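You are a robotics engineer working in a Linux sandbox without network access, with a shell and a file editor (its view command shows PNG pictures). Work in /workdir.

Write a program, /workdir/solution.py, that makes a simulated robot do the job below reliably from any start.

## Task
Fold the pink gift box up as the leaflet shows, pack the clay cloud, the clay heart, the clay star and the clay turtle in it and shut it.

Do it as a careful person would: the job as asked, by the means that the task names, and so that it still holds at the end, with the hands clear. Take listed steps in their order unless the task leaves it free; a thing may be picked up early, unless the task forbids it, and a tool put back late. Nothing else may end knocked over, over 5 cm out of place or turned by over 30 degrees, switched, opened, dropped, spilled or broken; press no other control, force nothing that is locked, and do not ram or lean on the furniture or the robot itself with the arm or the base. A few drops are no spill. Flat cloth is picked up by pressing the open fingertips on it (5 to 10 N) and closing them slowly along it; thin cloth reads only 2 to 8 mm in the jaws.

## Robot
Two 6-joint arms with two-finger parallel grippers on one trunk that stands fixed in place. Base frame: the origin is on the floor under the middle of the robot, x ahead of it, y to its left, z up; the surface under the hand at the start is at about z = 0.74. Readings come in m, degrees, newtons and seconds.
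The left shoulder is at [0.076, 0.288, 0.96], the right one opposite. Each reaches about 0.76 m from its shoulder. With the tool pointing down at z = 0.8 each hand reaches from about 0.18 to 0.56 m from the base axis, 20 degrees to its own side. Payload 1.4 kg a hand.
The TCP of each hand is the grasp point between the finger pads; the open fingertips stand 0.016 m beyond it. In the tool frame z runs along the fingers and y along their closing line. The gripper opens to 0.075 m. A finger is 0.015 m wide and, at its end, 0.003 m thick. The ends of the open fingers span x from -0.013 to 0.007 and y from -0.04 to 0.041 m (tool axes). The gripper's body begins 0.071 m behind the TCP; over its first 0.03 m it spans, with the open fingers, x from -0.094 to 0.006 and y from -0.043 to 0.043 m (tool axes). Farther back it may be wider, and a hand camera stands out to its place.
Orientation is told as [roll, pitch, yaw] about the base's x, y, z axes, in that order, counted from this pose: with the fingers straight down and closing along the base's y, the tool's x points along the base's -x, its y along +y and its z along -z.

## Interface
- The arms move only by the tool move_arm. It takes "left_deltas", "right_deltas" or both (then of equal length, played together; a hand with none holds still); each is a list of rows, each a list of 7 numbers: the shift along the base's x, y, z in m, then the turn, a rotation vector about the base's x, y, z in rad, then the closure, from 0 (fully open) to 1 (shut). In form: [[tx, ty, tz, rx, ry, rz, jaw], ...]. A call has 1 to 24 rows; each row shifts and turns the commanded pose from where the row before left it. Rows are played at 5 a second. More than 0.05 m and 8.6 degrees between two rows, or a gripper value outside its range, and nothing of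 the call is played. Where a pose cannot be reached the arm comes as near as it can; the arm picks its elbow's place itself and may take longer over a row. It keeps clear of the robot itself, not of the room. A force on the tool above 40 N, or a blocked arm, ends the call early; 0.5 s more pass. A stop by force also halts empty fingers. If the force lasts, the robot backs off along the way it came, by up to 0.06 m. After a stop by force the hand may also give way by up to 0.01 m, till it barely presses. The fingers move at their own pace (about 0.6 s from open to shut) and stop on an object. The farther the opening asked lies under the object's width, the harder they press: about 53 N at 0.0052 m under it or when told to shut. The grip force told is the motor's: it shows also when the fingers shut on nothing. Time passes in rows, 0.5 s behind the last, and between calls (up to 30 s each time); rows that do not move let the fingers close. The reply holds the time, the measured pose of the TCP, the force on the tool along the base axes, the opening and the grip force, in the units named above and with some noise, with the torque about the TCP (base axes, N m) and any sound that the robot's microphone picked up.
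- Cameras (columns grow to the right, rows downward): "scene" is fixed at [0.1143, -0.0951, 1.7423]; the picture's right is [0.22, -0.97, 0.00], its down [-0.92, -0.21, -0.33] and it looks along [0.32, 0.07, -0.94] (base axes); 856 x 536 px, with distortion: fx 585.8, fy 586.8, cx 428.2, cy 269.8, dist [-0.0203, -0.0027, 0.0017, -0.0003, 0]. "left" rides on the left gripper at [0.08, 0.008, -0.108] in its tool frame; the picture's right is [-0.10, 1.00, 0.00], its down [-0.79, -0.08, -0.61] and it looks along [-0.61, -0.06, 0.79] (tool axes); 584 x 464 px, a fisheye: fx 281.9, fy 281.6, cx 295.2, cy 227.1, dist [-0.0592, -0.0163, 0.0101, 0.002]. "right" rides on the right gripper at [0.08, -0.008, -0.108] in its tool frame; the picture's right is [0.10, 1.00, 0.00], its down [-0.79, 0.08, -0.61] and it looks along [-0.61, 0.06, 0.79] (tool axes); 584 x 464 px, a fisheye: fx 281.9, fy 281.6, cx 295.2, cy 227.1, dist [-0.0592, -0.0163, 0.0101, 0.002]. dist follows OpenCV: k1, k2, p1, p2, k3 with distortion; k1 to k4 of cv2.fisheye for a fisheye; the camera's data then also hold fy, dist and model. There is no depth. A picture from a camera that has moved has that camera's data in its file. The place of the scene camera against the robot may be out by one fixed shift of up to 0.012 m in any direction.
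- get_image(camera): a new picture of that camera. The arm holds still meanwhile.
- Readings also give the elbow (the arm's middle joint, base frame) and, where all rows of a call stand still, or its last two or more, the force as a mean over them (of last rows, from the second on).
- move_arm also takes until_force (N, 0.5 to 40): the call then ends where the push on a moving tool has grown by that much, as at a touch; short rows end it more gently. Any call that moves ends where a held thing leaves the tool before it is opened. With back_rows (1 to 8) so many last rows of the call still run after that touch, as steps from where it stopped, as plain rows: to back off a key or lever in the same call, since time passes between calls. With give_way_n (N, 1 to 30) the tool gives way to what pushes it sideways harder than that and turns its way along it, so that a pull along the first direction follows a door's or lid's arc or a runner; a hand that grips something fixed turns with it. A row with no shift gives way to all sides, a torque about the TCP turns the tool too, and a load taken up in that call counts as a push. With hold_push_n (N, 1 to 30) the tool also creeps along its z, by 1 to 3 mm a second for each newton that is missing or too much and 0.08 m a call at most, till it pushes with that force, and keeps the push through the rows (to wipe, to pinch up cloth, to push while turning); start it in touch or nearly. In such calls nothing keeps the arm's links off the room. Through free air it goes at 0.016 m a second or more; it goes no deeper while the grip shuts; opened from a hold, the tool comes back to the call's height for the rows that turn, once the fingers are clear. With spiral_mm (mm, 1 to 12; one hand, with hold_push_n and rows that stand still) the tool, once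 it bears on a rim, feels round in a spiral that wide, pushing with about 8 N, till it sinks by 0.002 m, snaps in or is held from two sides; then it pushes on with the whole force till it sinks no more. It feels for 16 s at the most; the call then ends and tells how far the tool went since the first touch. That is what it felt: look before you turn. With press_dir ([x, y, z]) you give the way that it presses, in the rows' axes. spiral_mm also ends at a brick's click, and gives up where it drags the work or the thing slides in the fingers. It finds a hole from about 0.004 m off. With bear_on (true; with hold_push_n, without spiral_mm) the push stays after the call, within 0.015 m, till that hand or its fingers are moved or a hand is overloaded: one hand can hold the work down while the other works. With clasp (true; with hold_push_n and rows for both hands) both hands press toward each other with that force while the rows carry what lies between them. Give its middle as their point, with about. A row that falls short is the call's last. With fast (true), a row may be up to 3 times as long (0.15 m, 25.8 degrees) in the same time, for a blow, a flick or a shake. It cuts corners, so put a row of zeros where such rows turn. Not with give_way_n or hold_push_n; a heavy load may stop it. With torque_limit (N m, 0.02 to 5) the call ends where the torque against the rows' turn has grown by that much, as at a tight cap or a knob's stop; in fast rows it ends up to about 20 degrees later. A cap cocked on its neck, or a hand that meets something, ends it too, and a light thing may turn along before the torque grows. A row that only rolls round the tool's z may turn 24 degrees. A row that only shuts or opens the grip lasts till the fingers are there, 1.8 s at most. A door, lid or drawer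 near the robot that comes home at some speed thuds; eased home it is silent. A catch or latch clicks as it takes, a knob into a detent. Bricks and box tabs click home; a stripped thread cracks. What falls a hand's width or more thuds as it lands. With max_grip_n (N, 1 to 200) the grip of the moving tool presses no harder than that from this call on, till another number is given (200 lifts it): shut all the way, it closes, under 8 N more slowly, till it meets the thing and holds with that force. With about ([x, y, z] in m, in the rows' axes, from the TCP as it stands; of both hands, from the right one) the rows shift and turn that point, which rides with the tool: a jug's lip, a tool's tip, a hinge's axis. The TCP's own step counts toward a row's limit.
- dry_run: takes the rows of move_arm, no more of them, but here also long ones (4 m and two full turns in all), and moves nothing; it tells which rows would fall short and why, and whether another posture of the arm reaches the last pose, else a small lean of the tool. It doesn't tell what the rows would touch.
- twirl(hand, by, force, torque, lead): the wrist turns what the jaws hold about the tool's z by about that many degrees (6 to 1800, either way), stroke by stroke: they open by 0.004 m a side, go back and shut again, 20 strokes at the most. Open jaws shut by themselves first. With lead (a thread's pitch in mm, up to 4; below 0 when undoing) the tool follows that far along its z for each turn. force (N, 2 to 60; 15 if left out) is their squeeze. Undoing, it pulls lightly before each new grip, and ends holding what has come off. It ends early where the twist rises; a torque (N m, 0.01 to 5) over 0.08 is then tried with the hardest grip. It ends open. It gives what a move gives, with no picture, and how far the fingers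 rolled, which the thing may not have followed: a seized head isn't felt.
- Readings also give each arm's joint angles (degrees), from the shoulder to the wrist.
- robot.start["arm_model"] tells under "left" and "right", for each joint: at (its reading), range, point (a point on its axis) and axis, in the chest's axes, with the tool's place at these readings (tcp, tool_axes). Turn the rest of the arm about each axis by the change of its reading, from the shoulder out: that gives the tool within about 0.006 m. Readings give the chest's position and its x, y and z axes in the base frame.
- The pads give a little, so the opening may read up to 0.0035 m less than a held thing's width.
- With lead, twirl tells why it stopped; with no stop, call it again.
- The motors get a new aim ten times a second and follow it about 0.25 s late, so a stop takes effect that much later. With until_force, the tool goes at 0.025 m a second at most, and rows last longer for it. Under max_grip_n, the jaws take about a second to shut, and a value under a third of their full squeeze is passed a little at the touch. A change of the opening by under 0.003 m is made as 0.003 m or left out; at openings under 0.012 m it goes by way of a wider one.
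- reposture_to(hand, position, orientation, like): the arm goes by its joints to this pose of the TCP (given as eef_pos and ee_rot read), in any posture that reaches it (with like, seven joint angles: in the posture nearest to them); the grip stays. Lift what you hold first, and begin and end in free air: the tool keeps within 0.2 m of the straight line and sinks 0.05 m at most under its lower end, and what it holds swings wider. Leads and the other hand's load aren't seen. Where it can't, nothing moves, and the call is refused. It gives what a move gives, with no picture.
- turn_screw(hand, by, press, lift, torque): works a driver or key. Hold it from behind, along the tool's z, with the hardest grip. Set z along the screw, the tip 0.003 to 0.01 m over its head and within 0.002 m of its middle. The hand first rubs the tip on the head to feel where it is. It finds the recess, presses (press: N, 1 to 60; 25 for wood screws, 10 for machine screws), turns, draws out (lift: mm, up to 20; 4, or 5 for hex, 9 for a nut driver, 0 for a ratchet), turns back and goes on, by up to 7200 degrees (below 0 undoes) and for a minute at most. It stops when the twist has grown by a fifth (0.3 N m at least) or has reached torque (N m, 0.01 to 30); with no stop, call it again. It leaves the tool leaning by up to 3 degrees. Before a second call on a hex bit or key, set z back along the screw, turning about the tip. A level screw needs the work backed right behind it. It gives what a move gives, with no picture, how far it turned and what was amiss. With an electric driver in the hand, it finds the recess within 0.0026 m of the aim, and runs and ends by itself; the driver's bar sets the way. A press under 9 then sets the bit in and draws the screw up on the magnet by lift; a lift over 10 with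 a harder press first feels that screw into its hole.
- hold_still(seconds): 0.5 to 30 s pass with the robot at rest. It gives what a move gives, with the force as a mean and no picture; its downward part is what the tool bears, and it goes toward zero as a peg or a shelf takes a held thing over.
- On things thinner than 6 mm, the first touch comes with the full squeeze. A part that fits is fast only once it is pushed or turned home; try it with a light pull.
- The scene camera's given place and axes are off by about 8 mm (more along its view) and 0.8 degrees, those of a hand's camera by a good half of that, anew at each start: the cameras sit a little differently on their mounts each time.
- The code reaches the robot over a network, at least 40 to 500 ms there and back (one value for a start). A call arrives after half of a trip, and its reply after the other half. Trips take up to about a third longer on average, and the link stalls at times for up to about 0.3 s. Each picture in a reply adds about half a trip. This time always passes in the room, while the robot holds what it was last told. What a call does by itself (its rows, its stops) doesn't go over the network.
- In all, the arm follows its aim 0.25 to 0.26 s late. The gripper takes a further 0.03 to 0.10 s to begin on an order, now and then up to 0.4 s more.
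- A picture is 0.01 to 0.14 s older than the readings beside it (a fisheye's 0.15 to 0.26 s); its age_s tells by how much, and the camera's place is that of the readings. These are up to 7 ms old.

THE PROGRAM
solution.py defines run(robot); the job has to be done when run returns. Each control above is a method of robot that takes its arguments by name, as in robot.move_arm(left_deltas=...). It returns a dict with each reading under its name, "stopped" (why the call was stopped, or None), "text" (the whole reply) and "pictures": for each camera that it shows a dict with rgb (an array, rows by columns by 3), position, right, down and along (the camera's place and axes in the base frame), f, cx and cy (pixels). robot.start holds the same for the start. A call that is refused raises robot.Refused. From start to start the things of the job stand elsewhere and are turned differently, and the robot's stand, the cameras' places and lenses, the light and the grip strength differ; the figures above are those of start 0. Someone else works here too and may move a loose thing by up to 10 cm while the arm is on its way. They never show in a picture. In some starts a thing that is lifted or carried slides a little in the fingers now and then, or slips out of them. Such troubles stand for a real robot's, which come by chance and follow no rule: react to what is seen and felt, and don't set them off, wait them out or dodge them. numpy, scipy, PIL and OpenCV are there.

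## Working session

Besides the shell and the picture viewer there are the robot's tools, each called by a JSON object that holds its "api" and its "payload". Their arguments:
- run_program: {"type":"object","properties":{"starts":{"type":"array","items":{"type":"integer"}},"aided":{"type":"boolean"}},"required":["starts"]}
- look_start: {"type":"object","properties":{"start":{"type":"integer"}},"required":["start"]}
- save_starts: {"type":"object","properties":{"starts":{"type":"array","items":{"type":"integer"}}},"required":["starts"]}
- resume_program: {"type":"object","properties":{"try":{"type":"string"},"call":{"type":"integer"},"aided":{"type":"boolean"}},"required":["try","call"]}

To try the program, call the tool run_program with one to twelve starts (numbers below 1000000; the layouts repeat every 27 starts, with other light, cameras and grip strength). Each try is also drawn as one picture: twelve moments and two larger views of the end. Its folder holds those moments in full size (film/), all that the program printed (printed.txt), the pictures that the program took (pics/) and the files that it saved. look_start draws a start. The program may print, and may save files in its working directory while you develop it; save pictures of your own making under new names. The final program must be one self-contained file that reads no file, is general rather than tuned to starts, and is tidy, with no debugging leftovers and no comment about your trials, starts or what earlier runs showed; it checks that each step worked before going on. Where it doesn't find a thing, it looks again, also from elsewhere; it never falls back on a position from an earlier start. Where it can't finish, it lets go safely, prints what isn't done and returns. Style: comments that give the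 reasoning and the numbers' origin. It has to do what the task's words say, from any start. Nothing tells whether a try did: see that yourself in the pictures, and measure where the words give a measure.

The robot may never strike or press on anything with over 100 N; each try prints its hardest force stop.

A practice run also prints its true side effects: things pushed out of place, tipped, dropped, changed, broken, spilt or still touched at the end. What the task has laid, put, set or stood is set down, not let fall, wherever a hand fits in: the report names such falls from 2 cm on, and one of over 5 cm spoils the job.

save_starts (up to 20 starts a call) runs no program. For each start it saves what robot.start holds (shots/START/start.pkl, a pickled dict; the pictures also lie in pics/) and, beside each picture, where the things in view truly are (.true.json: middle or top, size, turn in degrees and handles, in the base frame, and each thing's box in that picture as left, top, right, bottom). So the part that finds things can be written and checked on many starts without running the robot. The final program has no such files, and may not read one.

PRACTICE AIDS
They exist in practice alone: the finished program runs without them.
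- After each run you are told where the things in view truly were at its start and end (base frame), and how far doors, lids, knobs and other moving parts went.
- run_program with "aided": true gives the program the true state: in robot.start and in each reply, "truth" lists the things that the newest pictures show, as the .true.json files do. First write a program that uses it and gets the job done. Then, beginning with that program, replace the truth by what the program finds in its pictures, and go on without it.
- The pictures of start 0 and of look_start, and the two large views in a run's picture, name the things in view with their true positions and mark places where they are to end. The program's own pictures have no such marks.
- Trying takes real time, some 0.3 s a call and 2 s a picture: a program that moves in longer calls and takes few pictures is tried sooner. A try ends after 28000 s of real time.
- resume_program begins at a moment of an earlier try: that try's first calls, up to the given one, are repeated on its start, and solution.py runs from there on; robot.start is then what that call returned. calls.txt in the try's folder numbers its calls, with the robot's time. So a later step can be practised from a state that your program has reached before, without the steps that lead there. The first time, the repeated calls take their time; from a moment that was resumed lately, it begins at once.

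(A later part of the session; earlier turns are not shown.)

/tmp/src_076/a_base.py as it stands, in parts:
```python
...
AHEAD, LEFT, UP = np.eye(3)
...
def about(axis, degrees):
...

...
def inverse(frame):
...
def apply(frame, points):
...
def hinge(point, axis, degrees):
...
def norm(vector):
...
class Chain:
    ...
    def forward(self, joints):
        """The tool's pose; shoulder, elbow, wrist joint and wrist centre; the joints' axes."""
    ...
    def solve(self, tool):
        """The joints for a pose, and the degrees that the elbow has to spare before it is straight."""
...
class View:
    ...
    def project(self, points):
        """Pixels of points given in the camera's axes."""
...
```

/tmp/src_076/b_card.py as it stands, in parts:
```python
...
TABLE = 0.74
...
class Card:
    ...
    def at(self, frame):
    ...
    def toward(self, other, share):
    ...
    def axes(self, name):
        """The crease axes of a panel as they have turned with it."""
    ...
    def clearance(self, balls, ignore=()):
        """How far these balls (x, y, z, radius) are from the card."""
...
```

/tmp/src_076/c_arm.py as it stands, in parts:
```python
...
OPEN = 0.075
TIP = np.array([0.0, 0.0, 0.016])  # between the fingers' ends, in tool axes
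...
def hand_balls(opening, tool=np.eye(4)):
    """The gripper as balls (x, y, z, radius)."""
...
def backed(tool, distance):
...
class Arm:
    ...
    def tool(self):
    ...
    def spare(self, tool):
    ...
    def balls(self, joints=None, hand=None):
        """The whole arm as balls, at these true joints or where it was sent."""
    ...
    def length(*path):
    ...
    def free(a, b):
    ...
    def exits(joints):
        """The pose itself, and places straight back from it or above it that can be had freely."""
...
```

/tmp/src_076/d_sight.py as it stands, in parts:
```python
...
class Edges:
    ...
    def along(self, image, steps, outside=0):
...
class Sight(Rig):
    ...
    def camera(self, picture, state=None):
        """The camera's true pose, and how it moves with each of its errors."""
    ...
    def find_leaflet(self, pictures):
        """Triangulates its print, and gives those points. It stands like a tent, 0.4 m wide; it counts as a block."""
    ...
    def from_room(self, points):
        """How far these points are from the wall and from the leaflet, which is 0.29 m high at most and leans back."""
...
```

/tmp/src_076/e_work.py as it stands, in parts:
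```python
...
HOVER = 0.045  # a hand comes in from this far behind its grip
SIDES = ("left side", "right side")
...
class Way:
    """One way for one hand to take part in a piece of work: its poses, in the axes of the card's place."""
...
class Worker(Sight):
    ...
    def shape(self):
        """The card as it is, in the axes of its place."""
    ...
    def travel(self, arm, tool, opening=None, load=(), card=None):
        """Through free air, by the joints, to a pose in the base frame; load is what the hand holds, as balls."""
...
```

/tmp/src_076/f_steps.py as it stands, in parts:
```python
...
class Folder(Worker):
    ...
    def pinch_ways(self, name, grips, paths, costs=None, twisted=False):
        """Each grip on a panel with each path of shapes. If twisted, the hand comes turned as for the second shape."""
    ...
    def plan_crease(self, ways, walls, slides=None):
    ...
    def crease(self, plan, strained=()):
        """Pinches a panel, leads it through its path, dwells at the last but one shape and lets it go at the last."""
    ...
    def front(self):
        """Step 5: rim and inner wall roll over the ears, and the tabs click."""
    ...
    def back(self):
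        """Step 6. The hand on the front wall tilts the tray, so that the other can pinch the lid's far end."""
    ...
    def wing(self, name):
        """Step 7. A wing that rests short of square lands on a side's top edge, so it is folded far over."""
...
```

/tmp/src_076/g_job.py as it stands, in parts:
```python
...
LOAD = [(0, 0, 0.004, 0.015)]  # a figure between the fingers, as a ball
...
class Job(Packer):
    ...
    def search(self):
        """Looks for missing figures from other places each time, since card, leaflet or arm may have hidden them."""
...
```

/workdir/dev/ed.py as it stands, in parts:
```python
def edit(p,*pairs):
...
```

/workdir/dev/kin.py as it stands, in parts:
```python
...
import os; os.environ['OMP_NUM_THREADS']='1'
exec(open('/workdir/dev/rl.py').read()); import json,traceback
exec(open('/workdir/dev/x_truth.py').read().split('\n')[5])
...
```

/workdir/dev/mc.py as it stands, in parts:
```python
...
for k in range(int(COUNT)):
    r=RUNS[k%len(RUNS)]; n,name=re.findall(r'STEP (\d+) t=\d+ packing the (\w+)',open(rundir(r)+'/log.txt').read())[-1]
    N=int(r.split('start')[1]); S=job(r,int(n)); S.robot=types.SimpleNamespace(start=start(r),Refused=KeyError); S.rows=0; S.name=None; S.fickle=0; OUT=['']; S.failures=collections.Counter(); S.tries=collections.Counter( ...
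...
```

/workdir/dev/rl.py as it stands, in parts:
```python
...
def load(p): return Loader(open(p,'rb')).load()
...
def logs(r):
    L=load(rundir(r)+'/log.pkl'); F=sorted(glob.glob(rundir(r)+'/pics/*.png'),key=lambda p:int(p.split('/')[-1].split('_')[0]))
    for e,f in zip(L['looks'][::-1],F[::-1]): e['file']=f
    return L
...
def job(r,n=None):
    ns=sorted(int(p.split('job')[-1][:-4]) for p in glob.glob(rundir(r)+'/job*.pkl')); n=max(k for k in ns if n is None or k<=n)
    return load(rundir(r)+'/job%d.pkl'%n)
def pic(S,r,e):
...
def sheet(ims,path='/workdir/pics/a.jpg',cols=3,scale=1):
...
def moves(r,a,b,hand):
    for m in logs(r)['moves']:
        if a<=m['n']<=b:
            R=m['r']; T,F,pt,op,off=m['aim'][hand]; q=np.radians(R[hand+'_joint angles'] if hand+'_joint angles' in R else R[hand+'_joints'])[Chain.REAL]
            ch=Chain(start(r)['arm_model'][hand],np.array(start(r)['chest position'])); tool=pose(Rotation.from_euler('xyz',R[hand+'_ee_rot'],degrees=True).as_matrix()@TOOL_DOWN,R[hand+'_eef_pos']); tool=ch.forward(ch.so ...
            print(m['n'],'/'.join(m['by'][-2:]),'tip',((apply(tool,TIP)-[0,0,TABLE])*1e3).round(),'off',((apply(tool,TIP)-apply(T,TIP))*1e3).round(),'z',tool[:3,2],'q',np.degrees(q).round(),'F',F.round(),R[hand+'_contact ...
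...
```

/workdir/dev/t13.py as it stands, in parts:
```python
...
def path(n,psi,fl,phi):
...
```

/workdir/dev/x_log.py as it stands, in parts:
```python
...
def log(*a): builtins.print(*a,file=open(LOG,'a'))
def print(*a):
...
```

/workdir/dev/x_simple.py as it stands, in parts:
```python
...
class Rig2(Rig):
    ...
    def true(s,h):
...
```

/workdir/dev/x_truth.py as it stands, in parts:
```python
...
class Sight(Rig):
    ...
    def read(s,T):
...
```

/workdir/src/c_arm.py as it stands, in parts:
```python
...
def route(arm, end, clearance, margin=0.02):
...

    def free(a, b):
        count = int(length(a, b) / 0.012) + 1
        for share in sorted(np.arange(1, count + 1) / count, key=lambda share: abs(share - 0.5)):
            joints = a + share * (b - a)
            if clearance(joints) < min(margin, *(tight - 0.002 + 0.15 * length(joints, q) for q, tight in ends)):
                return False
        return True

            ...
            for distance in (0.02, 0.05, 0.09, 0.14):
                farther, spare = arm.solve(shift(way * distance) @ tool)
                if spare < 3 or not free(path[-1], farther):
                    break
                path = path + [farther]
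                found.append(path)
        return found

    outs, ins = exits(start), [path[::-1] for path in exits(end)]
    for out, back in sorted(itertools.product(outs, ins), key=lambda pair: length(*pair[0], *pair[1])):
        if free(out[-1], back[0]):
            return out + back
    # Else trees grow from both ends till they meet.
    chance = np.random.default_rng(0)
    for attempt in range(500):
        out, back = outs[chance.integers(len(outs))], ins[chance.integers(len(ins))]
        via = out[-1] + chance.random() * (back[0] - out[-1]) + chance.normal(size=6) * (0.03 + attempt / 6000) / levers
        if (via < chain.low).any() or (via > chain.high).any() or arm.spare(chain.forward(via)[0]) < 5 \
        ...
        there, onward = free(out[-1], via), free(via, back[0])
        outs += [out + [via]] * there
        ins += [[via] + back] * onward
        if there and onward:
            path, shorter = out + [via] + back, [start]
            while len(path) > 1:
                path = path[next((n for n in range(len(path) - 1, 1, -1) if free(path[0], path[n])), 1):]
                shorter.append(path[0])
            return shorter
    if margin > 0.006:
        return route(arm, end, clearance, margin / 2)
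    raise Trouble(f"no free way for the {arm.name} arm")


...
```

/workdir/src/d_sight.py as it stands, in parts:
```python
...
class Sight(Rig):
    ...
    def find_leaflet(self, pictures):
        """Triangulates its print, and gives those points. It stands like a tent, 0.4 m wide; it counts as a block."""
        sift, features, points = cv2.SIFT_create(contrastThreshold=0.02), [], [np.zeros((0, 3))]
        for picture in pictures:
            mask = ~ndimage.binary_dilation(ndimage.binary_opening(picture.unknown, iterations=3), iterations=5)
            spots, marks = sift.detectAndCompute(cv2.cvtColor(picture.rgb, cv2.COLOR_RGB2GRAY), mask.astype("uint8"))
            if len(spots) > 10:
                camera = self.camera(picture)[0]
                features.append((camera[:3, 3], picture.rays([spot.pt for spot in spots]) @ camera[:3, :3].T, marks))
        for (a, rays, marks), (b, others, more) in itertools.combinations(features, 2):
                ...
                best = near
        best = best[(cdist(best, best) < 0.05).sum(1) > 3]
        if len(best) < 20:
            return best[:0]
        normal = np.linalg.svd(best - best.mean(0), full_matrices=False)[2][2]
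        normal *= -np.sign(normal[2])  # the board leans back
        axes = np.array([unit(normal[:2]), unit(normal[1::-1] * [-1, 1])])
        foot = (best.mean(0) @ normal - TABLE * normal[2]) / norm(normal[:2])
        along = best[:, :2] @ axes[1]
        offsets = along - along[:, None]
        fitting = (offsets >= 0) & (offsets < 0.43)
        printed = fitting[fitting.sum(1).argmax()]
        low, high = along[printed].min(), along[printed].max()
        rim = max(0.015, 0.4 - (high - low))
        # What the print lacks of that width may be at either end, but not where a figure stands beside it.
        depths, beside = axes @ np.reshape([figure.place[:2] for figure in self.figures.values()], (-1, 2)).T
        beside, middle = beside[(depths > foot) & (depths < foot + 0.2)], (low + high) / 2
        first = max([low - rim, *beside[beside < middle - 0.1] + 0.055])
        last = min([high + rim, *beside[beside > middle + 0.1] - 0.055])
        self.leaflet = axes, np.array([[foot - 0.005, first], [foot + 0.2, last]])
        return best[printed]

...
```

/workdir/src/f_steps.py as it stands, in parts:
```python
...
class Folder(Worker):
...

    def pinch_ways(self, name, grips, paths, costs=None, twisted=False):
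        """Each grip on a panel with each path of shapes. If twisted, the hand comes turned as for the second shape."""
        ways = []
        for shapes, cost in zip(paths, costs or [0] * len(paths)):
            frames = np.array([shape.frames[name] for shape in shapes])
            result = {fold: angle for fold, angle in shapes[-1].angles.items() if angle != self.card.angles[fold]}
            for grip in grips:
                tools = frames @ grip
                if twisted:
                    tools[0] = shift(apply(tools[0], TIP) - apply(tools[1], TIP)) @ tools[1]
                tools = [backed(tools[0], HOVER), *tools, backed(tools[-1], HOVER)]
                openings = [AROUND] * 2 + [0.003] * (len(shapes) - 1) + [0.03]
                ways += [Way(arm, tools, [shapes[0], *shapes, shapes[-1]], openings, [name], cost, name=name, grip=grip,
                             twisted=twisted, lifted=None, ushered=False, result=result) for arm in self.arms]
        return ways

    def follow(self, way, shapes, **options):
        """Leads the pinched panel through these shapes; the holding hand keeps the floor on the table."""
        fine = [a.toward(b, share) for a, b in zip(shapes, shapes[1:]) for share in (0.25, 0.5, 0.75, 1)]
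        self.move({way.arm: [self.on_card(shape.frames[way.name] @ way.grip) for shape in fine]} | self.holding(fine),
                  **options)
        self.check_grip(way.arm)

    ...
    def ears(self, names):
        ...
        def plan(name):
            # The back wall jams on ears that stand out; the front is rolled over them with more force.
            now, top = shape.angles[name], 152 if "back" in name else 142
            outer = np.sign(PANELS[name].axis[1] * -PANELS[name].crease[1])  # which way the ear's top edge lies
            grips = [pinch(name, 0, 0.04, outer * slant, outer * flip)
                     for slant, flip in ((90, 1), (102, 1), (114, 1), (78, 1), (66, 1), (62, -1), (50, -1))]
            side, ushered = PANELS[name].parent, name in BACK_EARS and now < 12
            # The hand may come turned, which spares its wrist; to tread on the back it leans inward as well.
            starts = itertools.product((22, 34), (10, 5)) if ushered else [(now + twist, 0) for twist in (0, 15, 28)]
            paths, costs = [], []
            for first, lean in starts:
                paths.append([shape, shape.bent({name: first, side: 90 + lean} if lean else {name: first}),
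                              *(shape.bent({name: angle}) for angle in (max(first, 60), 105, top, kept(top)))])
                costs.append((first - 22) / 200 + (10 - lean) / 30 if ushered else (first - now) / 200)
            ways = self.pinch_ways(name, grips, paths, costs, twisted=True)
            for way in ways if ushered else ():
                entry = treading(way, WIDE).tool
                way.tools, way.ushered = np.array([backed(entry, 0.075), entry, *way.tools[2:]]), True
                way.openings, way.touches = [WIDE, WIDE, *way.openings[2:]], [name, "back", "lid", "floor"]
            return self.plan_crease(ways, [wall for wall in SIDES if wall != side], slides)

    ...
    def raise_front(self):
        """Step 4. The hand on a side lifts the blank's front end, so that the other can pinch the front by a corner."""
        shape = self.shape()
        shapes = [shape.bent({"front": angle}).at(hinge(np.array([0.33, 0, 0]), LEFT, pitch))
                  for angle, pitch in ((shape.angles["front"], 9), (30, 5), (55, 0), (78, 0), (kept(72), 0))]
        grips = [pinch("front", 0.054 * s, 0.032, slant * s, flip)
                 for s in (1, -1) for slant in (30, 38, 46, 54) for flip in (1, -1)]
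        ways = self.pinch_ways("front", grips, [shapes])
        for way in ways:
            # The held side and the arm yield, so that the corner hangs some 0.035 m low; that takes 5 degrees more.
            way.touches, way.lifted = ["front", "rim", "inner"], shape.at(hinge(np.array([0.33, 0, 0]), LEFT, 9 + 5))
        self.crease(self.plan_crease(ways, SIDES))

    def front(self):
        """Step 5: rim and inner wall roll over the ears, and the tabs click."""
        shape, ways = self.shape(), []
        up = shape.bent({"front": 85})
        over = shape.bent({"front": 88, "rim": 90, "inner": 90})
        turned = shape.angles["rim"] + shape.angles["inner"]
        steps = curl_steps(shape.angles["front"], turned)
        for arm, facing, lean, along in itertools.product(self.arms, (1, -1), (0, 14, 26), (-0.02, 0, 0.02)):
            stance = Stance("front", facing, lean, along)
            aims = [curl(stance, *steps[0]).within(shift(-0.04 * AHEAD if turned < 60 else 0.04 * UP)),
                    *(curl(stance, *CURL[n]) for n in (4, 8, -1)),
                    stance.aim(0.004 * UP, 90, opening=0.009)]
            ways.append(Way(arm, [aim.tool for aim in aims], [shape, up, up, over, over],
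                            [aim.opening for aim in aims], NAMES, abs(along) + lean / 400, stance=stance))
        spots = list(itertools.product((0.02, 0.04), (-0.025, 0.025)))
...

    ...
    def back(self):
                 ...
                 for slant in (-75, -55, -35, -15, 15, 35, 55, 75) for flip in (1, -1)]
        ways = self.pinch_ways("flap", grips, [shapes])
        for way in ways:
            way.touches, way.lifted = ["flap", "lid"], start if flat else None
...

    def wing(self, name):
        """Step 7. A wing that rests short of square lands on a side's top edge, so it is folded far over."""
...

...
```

View /workdir/pics/a.jpg

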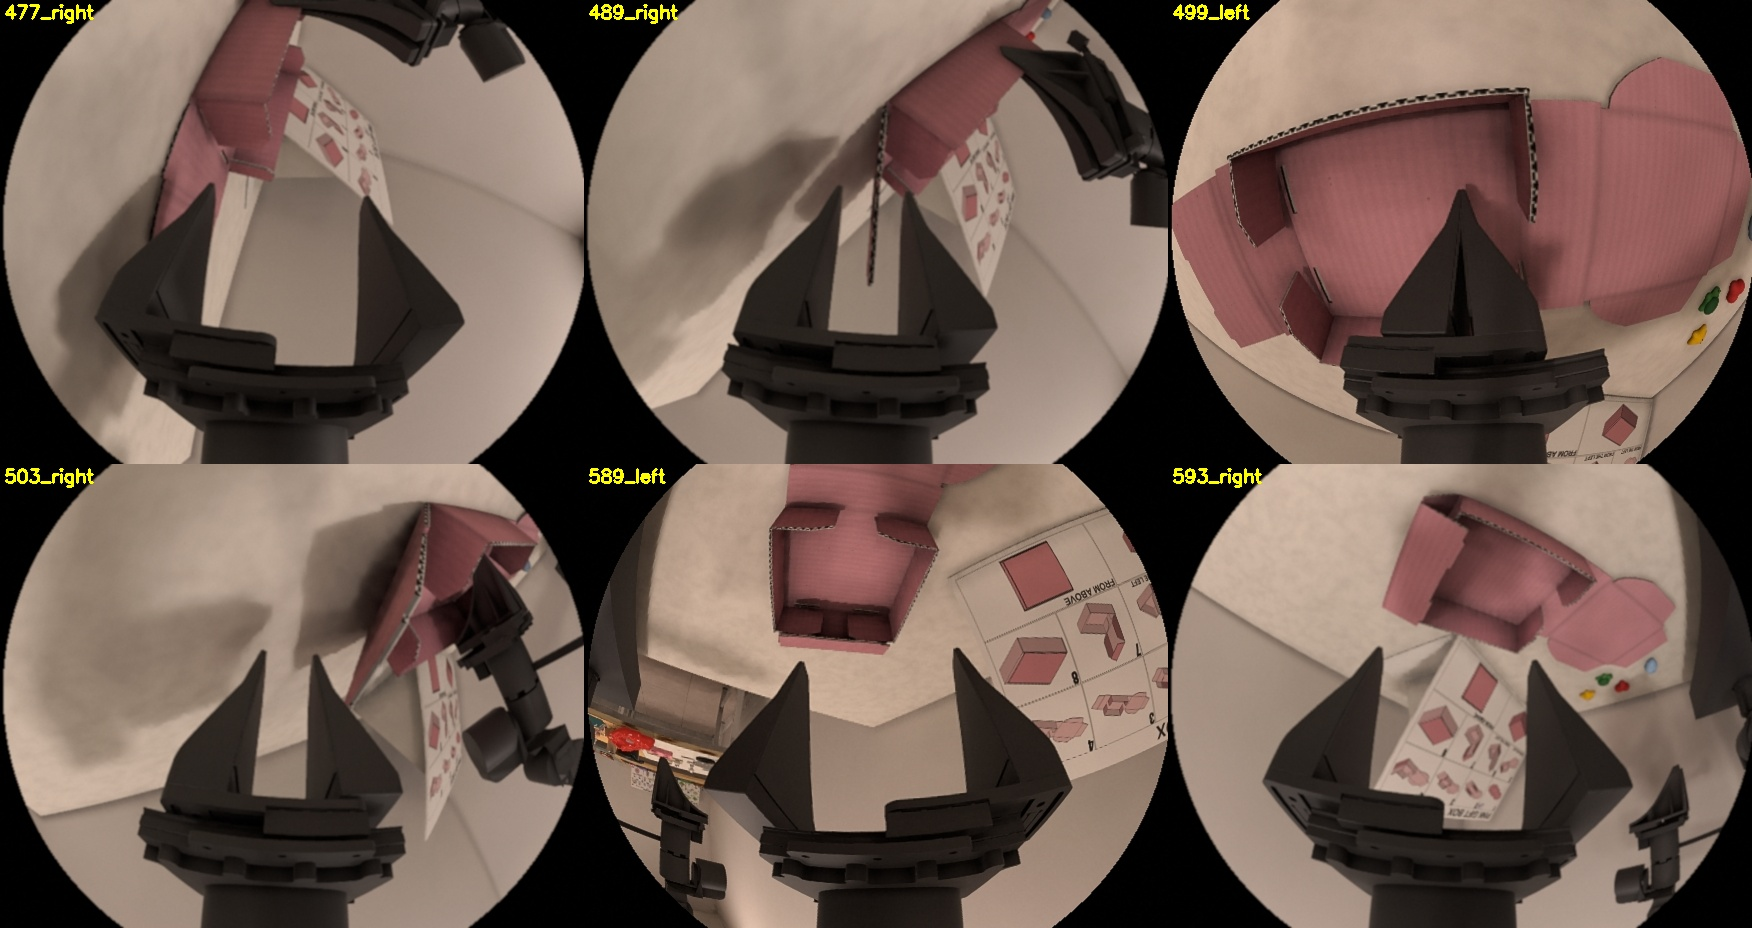

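```bash
cd /workdir; cat dev/ed.py; cat > /tmp/e.py <<'E'
exec(open('dev/ed.py').read())
edit(F,
("""    def follow(self, way, shapes, **options):
""","""    def tilting(self, ways, lifted):
        \"\"\"For a panel on the table, which is tilted up past the lower finger; the hand waits as far back as that takes.\"\"\"
        rising, fit = [self.shape().toward(lifted, share) for share in np.linspace(0, 1, 12)], []
        for way, distance in itertools.product(ways, (HOVER, 0.06, 0.075)):
            waiting = backed(way.tools[1], distance)
            if not way.lifted and min(shape.clearance(hand_balls(OPEN, waiting)) for shape in rising) > 0.01:
                way.tools, way.lifted = np.array([waiting, *way.tools[1:]]), lifted
                fit.append(way)
        return fit

    def follow(self, way, shapes, **options):
"""),
(("""        ways = self.pinch_ways("front", grips, [shapes])
""","""    def front(self):"""),
"""        ways = self.pinch_ways("front", grips, [shapes], touches=["rim", "inner"])
        # The held side and the arm yield, so that the corner hangs some 0.035 m low; that takes 5 degrees more.
        self.crease(self.plan_crease(self.tilting(ways, shape.at(hinge(np.array([0.33, 0, 0]), LEFT, 9 + 5))), SIDES))

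"""),
(("""        ways = self.pinch_ways("flap", grips, [shapes])
""","""    def wing(self, name):"""),
"""        ways = self.pinch_ways("flap", grips, [shapes], touches=["lid"])
        self.crease(self.plan_crease(self.tilting(ways, start) if flat else ways, ["front"]))

"""),
("""        ways = self.pinch_ways(name, grips, paths, costs, twisted=True)
        for way in ways:
            way.touches = [name, "lid", "flap"]
""","""        ways = self.pinch_ways(name, grips, paths, costs, twisted=True, touches=["lid", "flap"])
"""),
("costs=None, twisted=False):","costs=None, twisted=False, touches=()):"),
("""                ways += [Way(arm, tools, [shapes[0], *shapes, shapes[-1]], openings, [name], cost, name=name, grip=grip,
                             twisted=twisted, lifted=None, ushered=False, result=result) for arm in self.arms]
""","""                ways += [Way(arm, tools, [shapes[0], *shapes, shapes[-1]], openings, [name, *touches], cost, name=name,
                             grip=grip, twisted=twisted, lifted=None, ushered=False, result=result)
                         for arm in self.arms]
"""))
E
python3 /tmp/e.py; cat dev/kin.sh; cat dev/build.sh; awk 'length>120{print FILENAME": "FNR}' src/*.py
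```

```text
def edit(p,*pairs):
    p='/workdir/'+p; s=open(p).read()
    for a,b in pairs:
        if isinstance(a,tuple): i=s.index(a[0]); j=s.index(a[1],i) if a[1] else len(s); s=s[:i]+b+s[j:]; continue
        assert s.count(a)==1,(p,a,s.count(a)); s=s.replace(a,b)
    open(p,'w').write(s)
A,B,C,D,E,F,G=['src/%s.py'%n for n in ('a_base','b_card','c_arm','d_sight','e_work','f_steps','g_job')]
#!/bin/sh
cd /workdir; S="$1"; shift; for n in $S; do echo $n; done | xargs -P 2 -I{} sh -c "timeout 400 python3 dev/kin.py {} $* 2>&1 | tail -12"
#!/bin/sh
# build.sh [python line with dev settings]   |   build.sh final
cd /workdir; cat src/[a-g]_*.py > solution.py
[ "$1" = final ] || { echo "$1" >> solution.py; cat dev/x_log.py >> solution.py; }
python3 -m py_compile solution.py
src/f_steps.py: 252
```

```bash
cd /workdir; cat > /tmp/q2.py <<'E'
exec(open('dev/rl.py').read())
import os
out=[]; tr=[]
for d in sorted(glob.glob('runs/0[67][0-9]_start*')):
    r=d[5:]
    if int(r[:3]) not in (67,69,70,76) or not os.path.exists(d+'/log.pkl'): continue
    txt=open(d+'/log.txt').read(); L=load(d+'/log.pkl'); M=L['moves']; i=0
    while i<len(M):
        if M[i]['by'][-1]=='travel':
            j=i
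            while j+1<len(M) and M[j+1]['by']==M[i]['by']: j+=1
            if M[i]['by'][-2]=='carry':
                t=M[j]['clock']-M[i-1]['clock']; z=max(M[k]['r'][h+'_eef_pos'][2] for k in range(i,j+1) for h in('left','right') if norm(np.subtract(M[k]['r'][h+'_eef_pos'],M[i-1]['r'][h+'_eef_pos']))>.01 or h=='left' and 0) if any(norm(np.subtract(M[k]['r'][h+'_eef_pos'],M[i-1]['r'][h+'_eef_pos']))>.01 for k in range(i,j+1) for h in('left','right')) else 0
                bad=any(('at %d '%M[k]['n']) in txt for k in range(i,j+1))
                out.append((j-i+1,round(z-TABLE,2),bad,r))
            else: tr.append(j-i+1)
            i=j
        i+=1
import collections
print(collections.Counter((n,b) for n,z,b,r in out)); print([o for o in out if o[2] or o[1]>.2]); print(collections.Counter(tr))
E
python3 /tmp/q2.py
```

```text
Counter({(1, False): 234, (2, False): 160, (3, False): 18, (1, True): 6, (3, True): 2, (2, True): 1, (5, False): 1})
[(2, 0.21, False, '067_start58'), (2, 0.32, False, '067_start58'), (2, 0.24, False, '067_start58'), (3, 0.33, False, '067_start58'), (2, 0.38, False, '067_start58'), (2, 0.23, False, '067_start59'), (2, 0.21, False, '067_start63'), (2, 0.23, False, '067_start65'), (2, 0.24, False, '067_start65'), (2, 0.21, False, '067_start67'), (3, 0.21, False, '067_start76'), (2, 0.22, False, '067_start76'), (2, 0.21, False, '067_start77'), (2, 0.23, False, '067_start77'), (2, 0.21, False, '067_start80'), (2, 0.21, False, '069_start106'), (2, 0.21, False, '069_start123'), (2, 0.22, False, '069_start85'), (3, 0.39, False, '069_start85'), (2, 0.4, False, '069_start85'), (3, 0.39, False, '069_start85'), (2, 0.21, False, '069_start86'), (2, 0.23, False, '069_start90'), (2, 0.21, False, '069_start98'), (1, 0.06, True, '070_start100'), (2, 0.04, True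, '070_start100'), (1, 0.04, True, '070_start100'), (3, 0.21, False, '070_start102'), (2, 0.22, False, '070_start102'), (1, 0.05, True, '070_start84'), (1, 0.09, True, '070_start85'), (2, 0.24, False, '070_start85'), (2, 0.31, False, '070_start85'), (3, 0.23, False, '070_start85'), (2, 0.4, False, '070_start85'), (2, 0.22, False, '070_start94'), (2, 0.21, False, '070_start98'), (2, 0.3, False, '076_start112'), (3, 0.35, False, '076_start112'), (2, 0.3, False, '076_start112'), (3, 0.35, True, '076_start112'), (1, 0.08, True, '076_start112'), (3, 0.21, False, '076_start129'), (3, 0.21, False, '076_start135'), (2, 0.21, False, '076_start139'), (2, 0.34, False, '076_start139'), (3, 0.38, False, '076_start139'), (5, 0.27, False, '076_start139'), (3, 0.35, True, '076_start139'), (2, 0.24, False, '076_start140'), (1, 0.07, True, '076_start154'), (2, 0.21, False, '076_start156'), (2, 0.21, False, '076_start156'), (2, 0.31, False, '076_start166'), (2, 0.21, False, '076_start166'), (3, 0.25, False, '076_start166'), (3, 0.36, False, '076_start166')]
Counter({1: 4294, 2: 412, 3: 29})
```

```bash
cd /workdir; cat > /tmp/e.py <<'E'
exec(open('dev/ed.py').read())
edit(F,('''"""For a panel on the table, which is tilted up past the lower finger; the hand waits as far back as that takes."""''',
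 '''"""A panel that lies on the table is tilted up past the lower finger; the hand waits far enough back."""'''))
edit(C,
("""    def free(a, b):
""","""    def free(a, b, room=margin):
"""),
("if clearance(joints) < min(margin, *(","if clearance(joints) < min(room, *("),
("""    outs, ins = exits(start), [path[::-1] for path in exits(end)]
""","""    def straightened(path):
        \"\"\"A detour found by chance swings the hand about. Where there is ample room, joints take the short way.\"\"\"
        path = np.vstack([np.linspace(a, b, 2 + int(length(a, b) / 0.1))[:-1] for a, b in zip(path, path[1:])] + [end])
        for _ in range(80):
            first, last = np.sort(chance.choice(len(path), 2, replace=False))
            stretch = path[first:last + 1]
            trial = np.where(chance.random(6) < 0.4, np.linspace(stretch[0], stretch[-1], len(stretch)), stretch)
            if length(*trial) < length(*stretch) - 0.005 and (arm.spare(chain.forward(trial[1:-1])[0]) > 5).all() \\
                    and all(free(a, b, 1.5 * margin) for a, b in zip(trial, trial[1:])):
                stretch[:] = trial
        return list(path)

    outs, ins = exits(start), [path[::-1] for path in exits(end)]
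"""),
("            return shorter\n","            return straightened(shorter)\n"))
E
python3 /tmp/e.py; time python3 /tmp/q.py >/dev/null 2>&1; cat > /tmp/q.py <<'E'
exec(open('dev/rl.py').read())
r='076_start139'; L=logs(r); M={m['n']:m for m in L['moves']}
S=job(r,734); a=S.left
T,F,pt,op,off=M[744]['aim']['left']; a.offsets=off; a.goal=a.chain.solve(T)[0]-off; a.wanted_opening=0
S.right.goal=S.right.chain.solve(M[744]['aim']['right'][0])[0]-S.right.offsets
end=M[747]['aim']['left'][0]; S.taken.add('heart')
def mv(paths,**k):
    print('time',time.time()-t0,len(paths[a]))
    for n,aim in enumerate(paths[a]):
        if n%2==0:
            q=a.chain.solve(aim.tool)[0]; b=a.balls(q,np.vstack([hand_balls(0.0346),*LOAD]))
            print(n,(apply(aim.tool,TIP)-TABLE*UP).round(3)*1e3,aim.tool[:3,2],np.degrees(q).round(),'card %.0f'%(1e3*S.card.clearance(b)),'room %.0f'%(1e3*(S.from_room(b[:,:3])-b[:,3]).min()))
S.move=mv; a.rebase=lambda:0; t0=time.time()
S.travel(a,end,load=LOAD)
E
python3 /tmp/q.py
```

```text
time 1.173356056213379 48
0 [348. 420.  56.] [ 0.05  0.   -1.  ] [ 19.  24. 115.  38.  91.  34.] card 305 room 26
2 [394. 387. 113.] [ 0.2  -0.04 -0.98] [ 14.  18. 108.  43.  95.  29.] card 298 room 47
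4 [438. 343. 181.] [ 0.39 -0.12 -0.91] [  9.  12. 102.  44. 100.  24.] card 262 room 37
6 [460. 291. 258.] [ 0.53 -0.24 -0.81] [  4.   5.  96.  46. 106.  19.] card 238 room 36
8 [457. 246. 304.] [ 0.58 -0.35 -0.74] [  0.   2.  92.  48. 111.  10.] card 246 room 36
10 [445. 212. 316.] [ 0.56 -0.42 -0.72] [ -2.   1.  92.  48. 113.  -4.] card 257 room 41
12 [435. 168. 326.] [ 0.49 -0.52 -0.7 ] [ -6.   2.  90.  50. 118. -10.] card 266 room 39
14 [431. 107. 343.] [ 0.39 -0.69 -0.61] [-12.   6.  86.  47. 127.  -9.] card 281 room 39
16 [430.  57. 354.] [ 0.32 -0.77 -0.55] [-17.  10.  82.  44. 130.  -7.] card 288 room 50
18 [432.  23. 346.] [ 0.3  -0.76 -0.58] [-23.  13.  78.  44. 125.  -5.] card 279 room 43
20 [429. -11. 337.] [ 0.29 -0.74 -0.61] [-29.  17.  74.  44. 120.  -3.] card 273 room 49
22 [426. -49. 314.] [ 0.27 -0.71 -0.65] [-35.  22.  70.  44. 115.  -1.] card 255 room 56
24 [431. -76. 273.] [ 0.26 -0.65 -0.71] [-39.  29.  65.  45. 110.   1.] card 215 room 56
26 [444. -90. 230.] [ 0.27 -0.58 -0.77] [-41.  37.  61.  45. 105.   2.] card 172 room 64
28 [ 452. -102.  185.] [ 0.28 -0.51 -0.82] [-43.  44.  57.  45. 100.   4.] card 128 room 63
30 [ 461. -108.  152.] [ 0.3  -0.45 -0.84] [-44.  50.  54.  45.  96.  10.] card 96 room 62
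32 [ 471. -112.  133.] [ 0.32 -0.41 -0.86] [-46.  54.  51.  45.  93.  20.] card 76 room 52
34 [ 467. -102.  121.] [ 0.31 -0.32 -0.9 ] [-47.  56.  47.  50.  90.  30.] card 65 room 41
36 [459. -97. 110.] [ 0.27 -0.26 -0.93] [-48.  59.  44.  55.  88.  40.] card 57 room 36
38 [447. -97.  99.] [ 0.21 -0.21 -0.95] [-50.  61.  41.  60.  89.  50.] card 50 room 38
40 [448. -92.  92.] [ 0.17 -0.17 -0.97] [-50.  63.  39.  64.  89.  63.] card 44 room 36
42 [448. -90.  86.] [ 0.13 -0.13 -0.98] [-50.  65.  36.  68.  89.  75.] card 37 room 40
44 [441. -82.  78.] [ 0.06 -0.07 -1.  ] [-50.  67.  34.  73.  90.  88.] card 33 room 48
46 [432. -75.  70.] [ 0. -0. -1.] [-50.  69.  32.  79.  90. 100.] card 35 room 61
real	0m5.972s
user	0m3.757s
sys	0m0.160s
```

```bash
cd /workdir; cp /tmp/src_076/c_arm.py src/c_arm.py; python3 - <<'E'
import json,glob,re,numpy as np
for d in sorted(glob.glob('runs/07[06]_start*'),key=lambda d:int(d.split('start')[1])%27):
    n=int(d.split('start')[1])%27
    T=json.load(open(glob.glob('shots/%d/pics/*scene*.true.json'%n)[0])); T=T if isinstance(T,list) else T.get('things',T)
    t=[t for t in T if 'leaflet' in t['name']]
    m=re.search(r'survey .* leaflet (\[.*?\]|None)',open(d+'/log.txt').read())
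    if not t: print(d,n,'no truth',m[1]); continue
    t=t[0]; c=np.array(t['centre'][:2]); a=np.radians(t['yaw']); u=np.array([np.cos(a),np.sin(a)]); v=np.array([-u[1],u[0]]); s=t['size']
    ends=[c+k*u*s[0]/2-v*s[1]/2 for k in(1,-1)]
    print(d[5:],n,t['centre'],t['yaw'],s,'true foot',np.round(ends,2).ravel(),'model',m[1])
E
```

```text
runs/076_start135 0 no truth [0.58 0.02 0.58 0.48]
runs/070_start111 3 no truth [ 0.65 -0.18  1.06 -0.2 ]
runs/076_start138 3 no truth [ 0.65 -0.19  1.05 -0.21]
runs/070_start84 3 no truth [ 0.65 -0.16  1.1  -0.21]
070_start85 4 [0.595, 0.403, 0.873] -106.0 [0.42, 0.193, 0.265] true foot [0.44 0.23 0.56 0.63] model [0.41 0.14 0.54 0.62]
076_start112 4 [0.595, 0.403, 0.873] -106.0 [0.42, 0.193, 0.265] true foot [0.44 0.23 0.56 0.63] model [0.42 0.15 0.54 0.59]
076_start139 4 [0.595, 0.403, 0.873] -106.0 [0.42, 0.193, 0.265] true foot [0.44 0.23 0.56 0.63] model [0.39 0.09 0.52 0.52]
076_start166 4 [0.595, 0.403, 0.873] -106.0 [0.42, 0.193, 0.265] true foot [0.44 0.23 0.56 0.63] model [0.4  0.09 0.54 0.53]
runs/076_start140 5 no truth [0.56 0.2  0.61 0.64]
runs/076_start143 8 no truth [0.63 0.11 0.64 0.57]
runs/070_start92 11 no truth [0.54 0.07 0.59 0.52]
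runs/070_start94 13 no truth [0.49 0.12 0.56 0.57]
runs/076_start150 15 no truth [0.63 0.1  0.63 0.56]
runs/070_start96 15 no truth [0.62 0.11 0.63 0.56]
runs/070_start97 16 no truth [0.6  0.09 0.59 0.55]
runs/070_start98 17 no truth [ 0.59 -0.01  0.58  0.45]
runs/076_start154 19 no truth [0.58 0.13 0.51 0.58]
runs/070_start100 19 no truth [0.58 0.14 0.51 0.59]
runs/070_start101 20 no truth [0.62 0.12 0.56 0.58]
runs/076_start183 21 no truth [0.51 0.04 0.59 0.5 ]
runs/070_start102 21 no truth [0.52 0.03 0.59 0.49]
runs/076_start129 21 no truth [0.52 0.04 0.59 0.49]
runs/076_start156 21 no truth [0.51 0.05 0.58 0.5 ]
runs/070_start106 25 no truth [0.55 0.1  0.55 0.55]
```

```bash
cd /workdir; python3 - <<'E'
import json,glob,re,numpy as np
for n in range(27):
    o=None
    for f in glob.glob('shots/%d/pics/*.true.json'%n):
        T=json.load(open(f)); T=T if isinstance(T,list) else T.get('things',T)
        for t in T:
            if 'leaflet' in t['name']: o=(t['centre'],t['yaw'],t['size'])
    print(n,o,end='; ')
E
grep -rn "leaflet" dev/*.py | grep -v "x_log\|kin.py" | cut -c1-220 | head -12
```

```text
0 None; 1 None; 2 None; 3 None; 4 ([0.595, 0.403, 0.873], -106.0, [0.42, 0.193, 0.265]); 5 None; 6 None; 7 None; 8 None; 9 None; 10 None; 11 None; 12 None; 13 None; 14 None; 15 None; 16 None; 17 None; 18 None; 19 None; 20 None; 21 None; 22 None; 23 None; 24 None; 25 None; 26 None; dev/c3.py:15:    S.find_leaflet(P)
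dev/p1.py:28:    t=time.time(); S.find_leaflet(P); print('   ',S.leaflet and (np.array([S.leaflet[1][0],[S.leaflet[1][0,0],S.leaflet[1][1,1]]])@S.leaflet[0]).ravel(),'%.1fs'%(time.time()-t))
dev/tj.py:30:def find_leaflet(s,P):
dev/tj.py:31:    a,b=np.array(LEAF[N%27]).reshape(2,2); d=unit(b-a); A=np.array([[d[1],-d[0]],d]); s.leaflet=A,np.array([A@a-.015,A@b+[.15,.015]]); return np.array([[*a,0],[*b,0]])
dev/tj.py:32:Sight.find_leaflet=find_leaflet
dev/x_haul.py:18:    axes,(low,high)=s.leaflet; p=s.figures[name].place.copy(); d=np.array([*axes[0],0]); yaw=np.degrees(np.arctan2(d[1],d[0])); a=s.left
dev/x_haul.py:24:    done=[]; s.survey(); axes,(low,high)=s.leaflet
dev/x_truth.py:13:        s.leaflet=((a+b)/2+n*.05,np.array([d,n]),np.array([norm(b-a)/2+.015,.065]))
dev/x_truth.py:14:    def from_leaflet(s,points):
dev/x_truth.py:15:        c,A,h=s.leaflet; return norm(np.maximum(np.abs((points[...,:2]-c)@A.T)-h,0))
dev/x_truth.py:16:    def from_room(s,p): return np.minimum(np.maximum(s.from_leaflet(p),p[...,2]-TABLE-.29),s.wall-p[...,1])
```

```bash
cd /workdir; cat > /tmp/q.py <<'E'
exec(open('dev/rl.py').read())
import os
seen={}; ims=[]
for d in sorted(glob.glob('runs/0[67][0-9]_start*'))[::-1]:
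    r=d[5:]; n=int(r.split('start')[1])%27
    if int(r[:3])<63 or not os.path.exists(d+'/log.pkl') or not os.path.exists(d+'/job0.pkl') or seen.get(n,0)>=(3 if n==4 else 1): continue
    try:
        L=logs(r); ns=sorted(int(p.split('job')[-1][:-4]) for p in glob.glob(d+'/job*.pkl')); S=job(r,ns[1])
        ps=[pic(S,r,e) for e in L['looks'][:13]]
        for a in S.arms: a.mount=L['looks'][13]['arms'][a.name][3] if len(L['looks'])>13 else a.mount
    except Exception as x: continue
    seen[n]=seen.get(n,0)+1
    P=S.find_leaflet(ps); axes,(lo,hi)=S.leaflet; al=P[:,:2]@axes[1]
    print(n,r,len(P),'print %.3f %.3f w %.3f'%(al.min(),al.max(),np.ptp(al)),'model %.3f %.3f'%(lo[1],hi[1]),np.histogram(al,np.arange(al.min(),al.min()+.44,.04))[0],flush=True)
    # rectified board
    u=np.arange(al.min()-.2,al.min()+.6,.002)[::-1]; h=np.arange(.3,-.01,-.002); dep=np.polyfit(P[:,2]-TABLE,P[:,:2]@axes[0],1)
    G=np.concatenate([np.polyval(dep,h)[:,None,None]*axes[0]+u[None,:,None]*axes[1],np.broadcast_to((TABLE+h)[:,None,None],(len(h),len(u),1))],-1)
    p=ps[5]; loc=apply(inverse(S.camera(p)[0]),G); px=p.project(loc).astype('float32'); im=cv2.remap(p.rgb[...,::-1].copy(),px[...,0],px[...,1],1)
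    for v,c in ((al.min(),(0,255,0)),(al.max(),(0,255,0)),(lo[1],(0,0,255)),(hi[1],(0,0,255))): x=int((u[0]-v)/.002); cv2.line(im,(x,0),(x,200),c)
    cv2.putText(im,str(n),(4,18),0,.6,(0,255,255),2); ims.append(cv2.resize(im,(400,155)))
sheet(ims,cols=4)
E
time python3 /tmp/q.py
```

```text
21 076_start183 709 print 0.144 0.573 w 0.430 model 0.129 0.588 [ 76  76 138 131  95  34  65  30  27  28   9]
4 076_start166 104 print 0.221 0.649 w 0.428 model 0.206 0.664 [ 5  0  0 15 15 16 31 14  4  0  4]
19 076_start154 934 print 0.066 0.490 w 0.423 model 0.051 0.505 [ 78 107 148 134 145  53  89  67  51  38]
15 076_start150 606 print 0.120 0.546 w 0.426 model 0.105 0.561 [ 59  50  93  97 110  46  37  31  32  31]
8 076_start143 648 print 0.141 0.569 w 0.429 model 0.126 0.584 [ 40  62 104 100  92  48  52  65  31  32]
5 076_start140 342 print 0.270 0.683 w 0.413 model 0.255 0.698 [59 74 50 66 15 17 25 17  9  9]
4 076_start139 231 print 0.214 0.639 w 0.425 model 0.199 0.654 [ 3  0  1 52 47 43 38 27 11  3]
3 076_start138 117 print 0.658 1.024 w 0.367 model 0.653 1.058 [13 21 18 24 13  7  9  5  6  1  0]
0 076_start135 1048 print 0.031 0.460 w 0.429 model 0.016 0.475 [122  84 181 168 170  78  81  48  47  41]
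4 076_start112 234 print 0.314 0.663 w 0.349 model 0.263 0.714 [11 64 60 45 20 13  9 10  2  0]
17 070_start98 1077 print -0.006 0.422 w 0.429 model -0.021 0.437 [ 82  86 152 142 210 107  95  84  40  44]
16 070_start97 698 print 0.098 0.527 w 0.429 model 0.083 0.542 [ 59  73  87  85 125  52  66  56  43  39]
13 070_start94 411 print 0.211 0.629 w 0.419 model 0.196 0.644 [56 46 85 61 47 37 21 27 10 15]
11 070_start92 694 print 0.142 0.562 w 0.420 model 0.127 0.577 [ 87  76 148 110 100  40  51  30  21  17]
25 070_start106 697 print 0.142 0.571 w 0.430 model 0.127 0.586 [ 57  71 177 104  93  58  47  44  17  12  17]
20 070_start101 630 print 0.059 0.487 w 0.428 model 0.044 0.502 [66 47 62 68 84 42 70 74 52 42]
18 069_start99 733 print 0.070 0.489 w 0.420 model 0.055 0.504 [ 93  73 138 112  84  60  56  49  36  22]
9 069_start90 841 print 0.118 0.548 w 0.429 model 0.103 0.563 [ 82  84 135 134 114  58  66  65  50  38]
24 069_start105 496 print 0.161 0.583 w 0.422 model 0.146 0.598 [ 74  64 108  83  54  26  30  17  15  19]
26 067_start80 1583 print -0.067 0.357 w 0.425 model -0.082 0.372 [147 149 223 302 197 139 175 100  67  48]
23 067_start77 857 print 0.037 0.464 w 0.427 model 0.022 0.479 [ 39  92 166 139 112  69  63  48  55  37  37]
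22 067_start76 1111 print -0.039 0.384 w 0.424 model -0.054 0.399 [120  72 127 151 210  93  98  79  62  72]
14 066_start41 521 print 0.201 0.630 w 0.428 model 0.186 0.645 [ 51  58  87 116  71  49  42  18   6   8]
10 066_start37 828 print 0.118 0.546 w 0.428 model 0.103 0.561 [ 47  90 142 113 110  70  57  69  45  50]
7 066_start34 588 print 0.149 0.577 w 0.427 model 0.134 0.592 [ 72  59 101  88  95  39  39  34  21  26  14]
6 066_start33 828 print 0.116 0.546 w 0.430 model 0.101 0.561 [ 49  60 138 168 160  72  52  57  22  32]
2 066_start29 625 print 0.076 0.496 w 0.420 model 0.061 0.511 [ 91  74  90  83 114  54  50  22  17  18]
1 066_start28 834 print 0.187 0.616 w 0.429 model 0.172 0.631 [ 94 129 160 145 119  53  38  33  25  21  17]
12 065_start12 1017 print -0.001 0.427 w 0.428 model -0.016 0.442 [ 98  89 170 166 179  86  77  52  49  26]
real	3m5.715s
user	3m6.483s
sys	0m7.498s
```

View /workdir/pics/a.jpg

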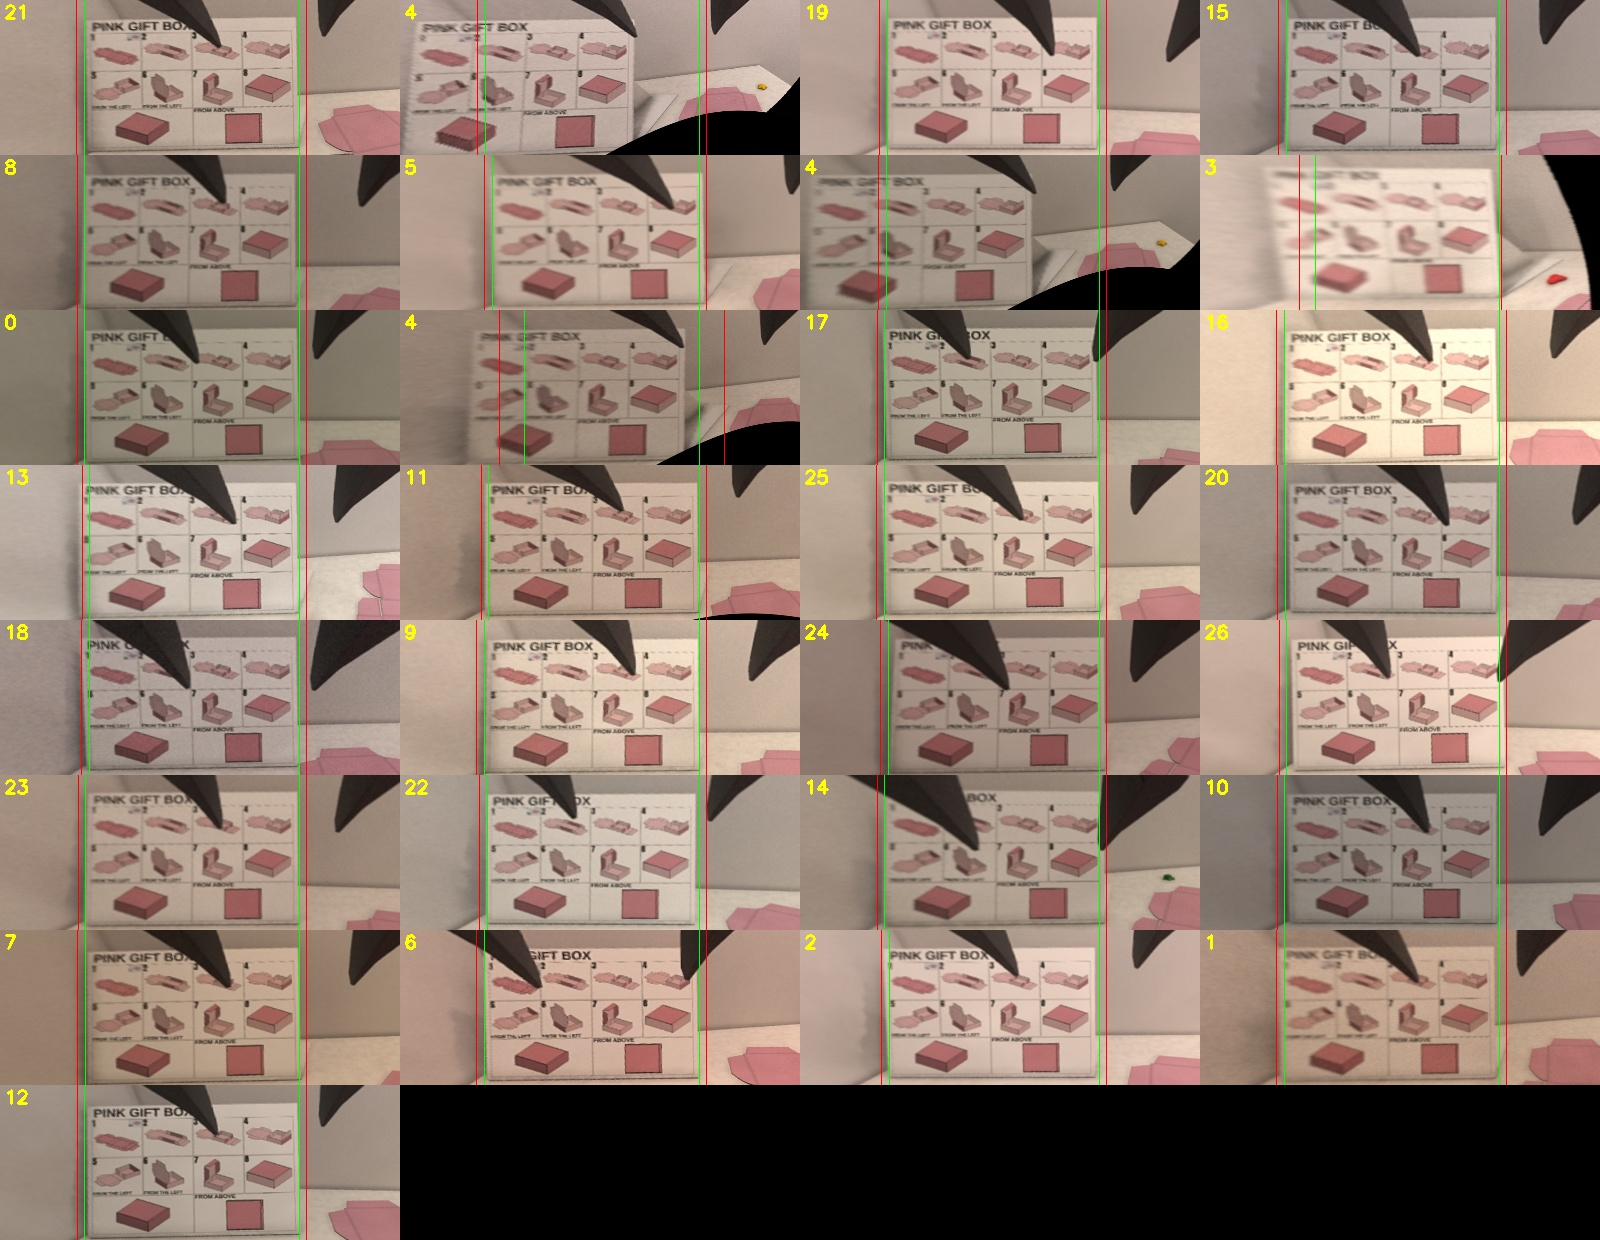

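```bash
cd /workdir; cat > /tmp/e.py <<'E'
exec(open('dev/ed.py').read())
edit(D,(("""        along = best[:, :2] @ axes[1]
""","""        depths, beside ="""),
"""        along = best[:, :2] @ axes[1]
        # False matches lie apart from the print, or beyond its width.
        groups = np.searchsorted(np.sort(along)[1:][np.diff(np.sort(along)) > 0.04], along, "right")
        offsets = along - along[:, None]
        fitting = (offsets >= 0) & (offsets < 0.43) & (groups == np.bincount(groups).argmax())
        printed = fitting[fitting.sum(1).argmax()]
        ends = np.array([along[printed].min(), along[printed].max()])
        # What the print lacks of that width is at the far end, which is seen at a slant; not where a figure stands.
        far = np.abs(ends - 0.3 * axes[1, 0]).argmax() == np.arange(2)
        low, high = ends + [-1, 1] * np.maximum(0.015, (0.42 - np.ptp(ends)) * np.where(far, 1, 0.2))
"""),
("(low + high) / 2\n        first = max([low - rim,","ends.mean()\n        first = max([low,"),
("min([high + rim,","min([high,"),
("It stands like a tent, 0.4 m wide; it counts as a block.","It stands like a tent, 0.42 m wide, and counts as a block."))
E
python3 /tmp/e.py; awk 'length>120{print FILENAME": "FNR}' src/*.py
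sed -i 's/seen.get(n,0)>=(3 if n==4 else 1)/seen.get(n,0)>=({4:6,3:3,5:1,14:1,26:1,25:1}.get(n,0))/' /tmp/q.py; python3 /tmp/q.py
```

```text
4 076_start166 95 print 0.353 0.556 w 0.203 model 0.309 0.773 [23  8 29 20 13  2  0  0  0  0]
5 076_start140 342 print 0.270 0.683 w 0.413 model 0.255 0.698 [59 74 50 66 15 17 25 17  9  9]
4 076_start139 228 print 0.316 0.639 w 0.323 model 0.297 0.736 [ 3 70 53 41 33 10 10  7  1  0]
3 076_start138 117 print 0.658 1.024 w 0.367 model 0.653 1.078 [13 21 18 24 13  7  9  5  6  1  0]
4 076_start112 234 print 0.314 0.663 w 0.349 model 0.299 0.734 [11 64 60 45 20 13  9 10  2  0]
4 070_start85 171 print 0.342 0.645 w 0.303 model 0.318 0.762 [39 30 38 28 16 11  7  2  0  0]
3 070_start84 56 print 0.683 0.938 w 0.255 model 0.650 1.103 [14 10 12  5 10  4  1  0  0  0]
3 070_start111 115 print 0.663 0.987 w 0.324 model 0.653 1.083 [22 18 27 10 13  9 10  5  1  0  0]
25 070_start106 697 print 0.142 0.571 w 0.430 model 0.127 0.586 [ 57  71 177 104  93  58  47  44  17  12  17]
4 069_start85 149 print 0.346 0.628 w 0.282 model 0.319 0.766 [32 32 30 31  8  9  6  1  0  0  0]
26 067_start80 1583 print -0.067 0.357 w 0.425 model -0.082 0.372 [147 149 223 302 197 139 175 100  67  48]
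4 067_start58 294 print 0.316 0.643 w 0.327 model 0.298 0.736 [41 49 50 71 41 16 10 15  1  0]
14 066_start41 521 print 0.201 0.630 w 0.428 model 0.186 0.645 [ 51  58  87 116  71  49  42  18   6   8]
```

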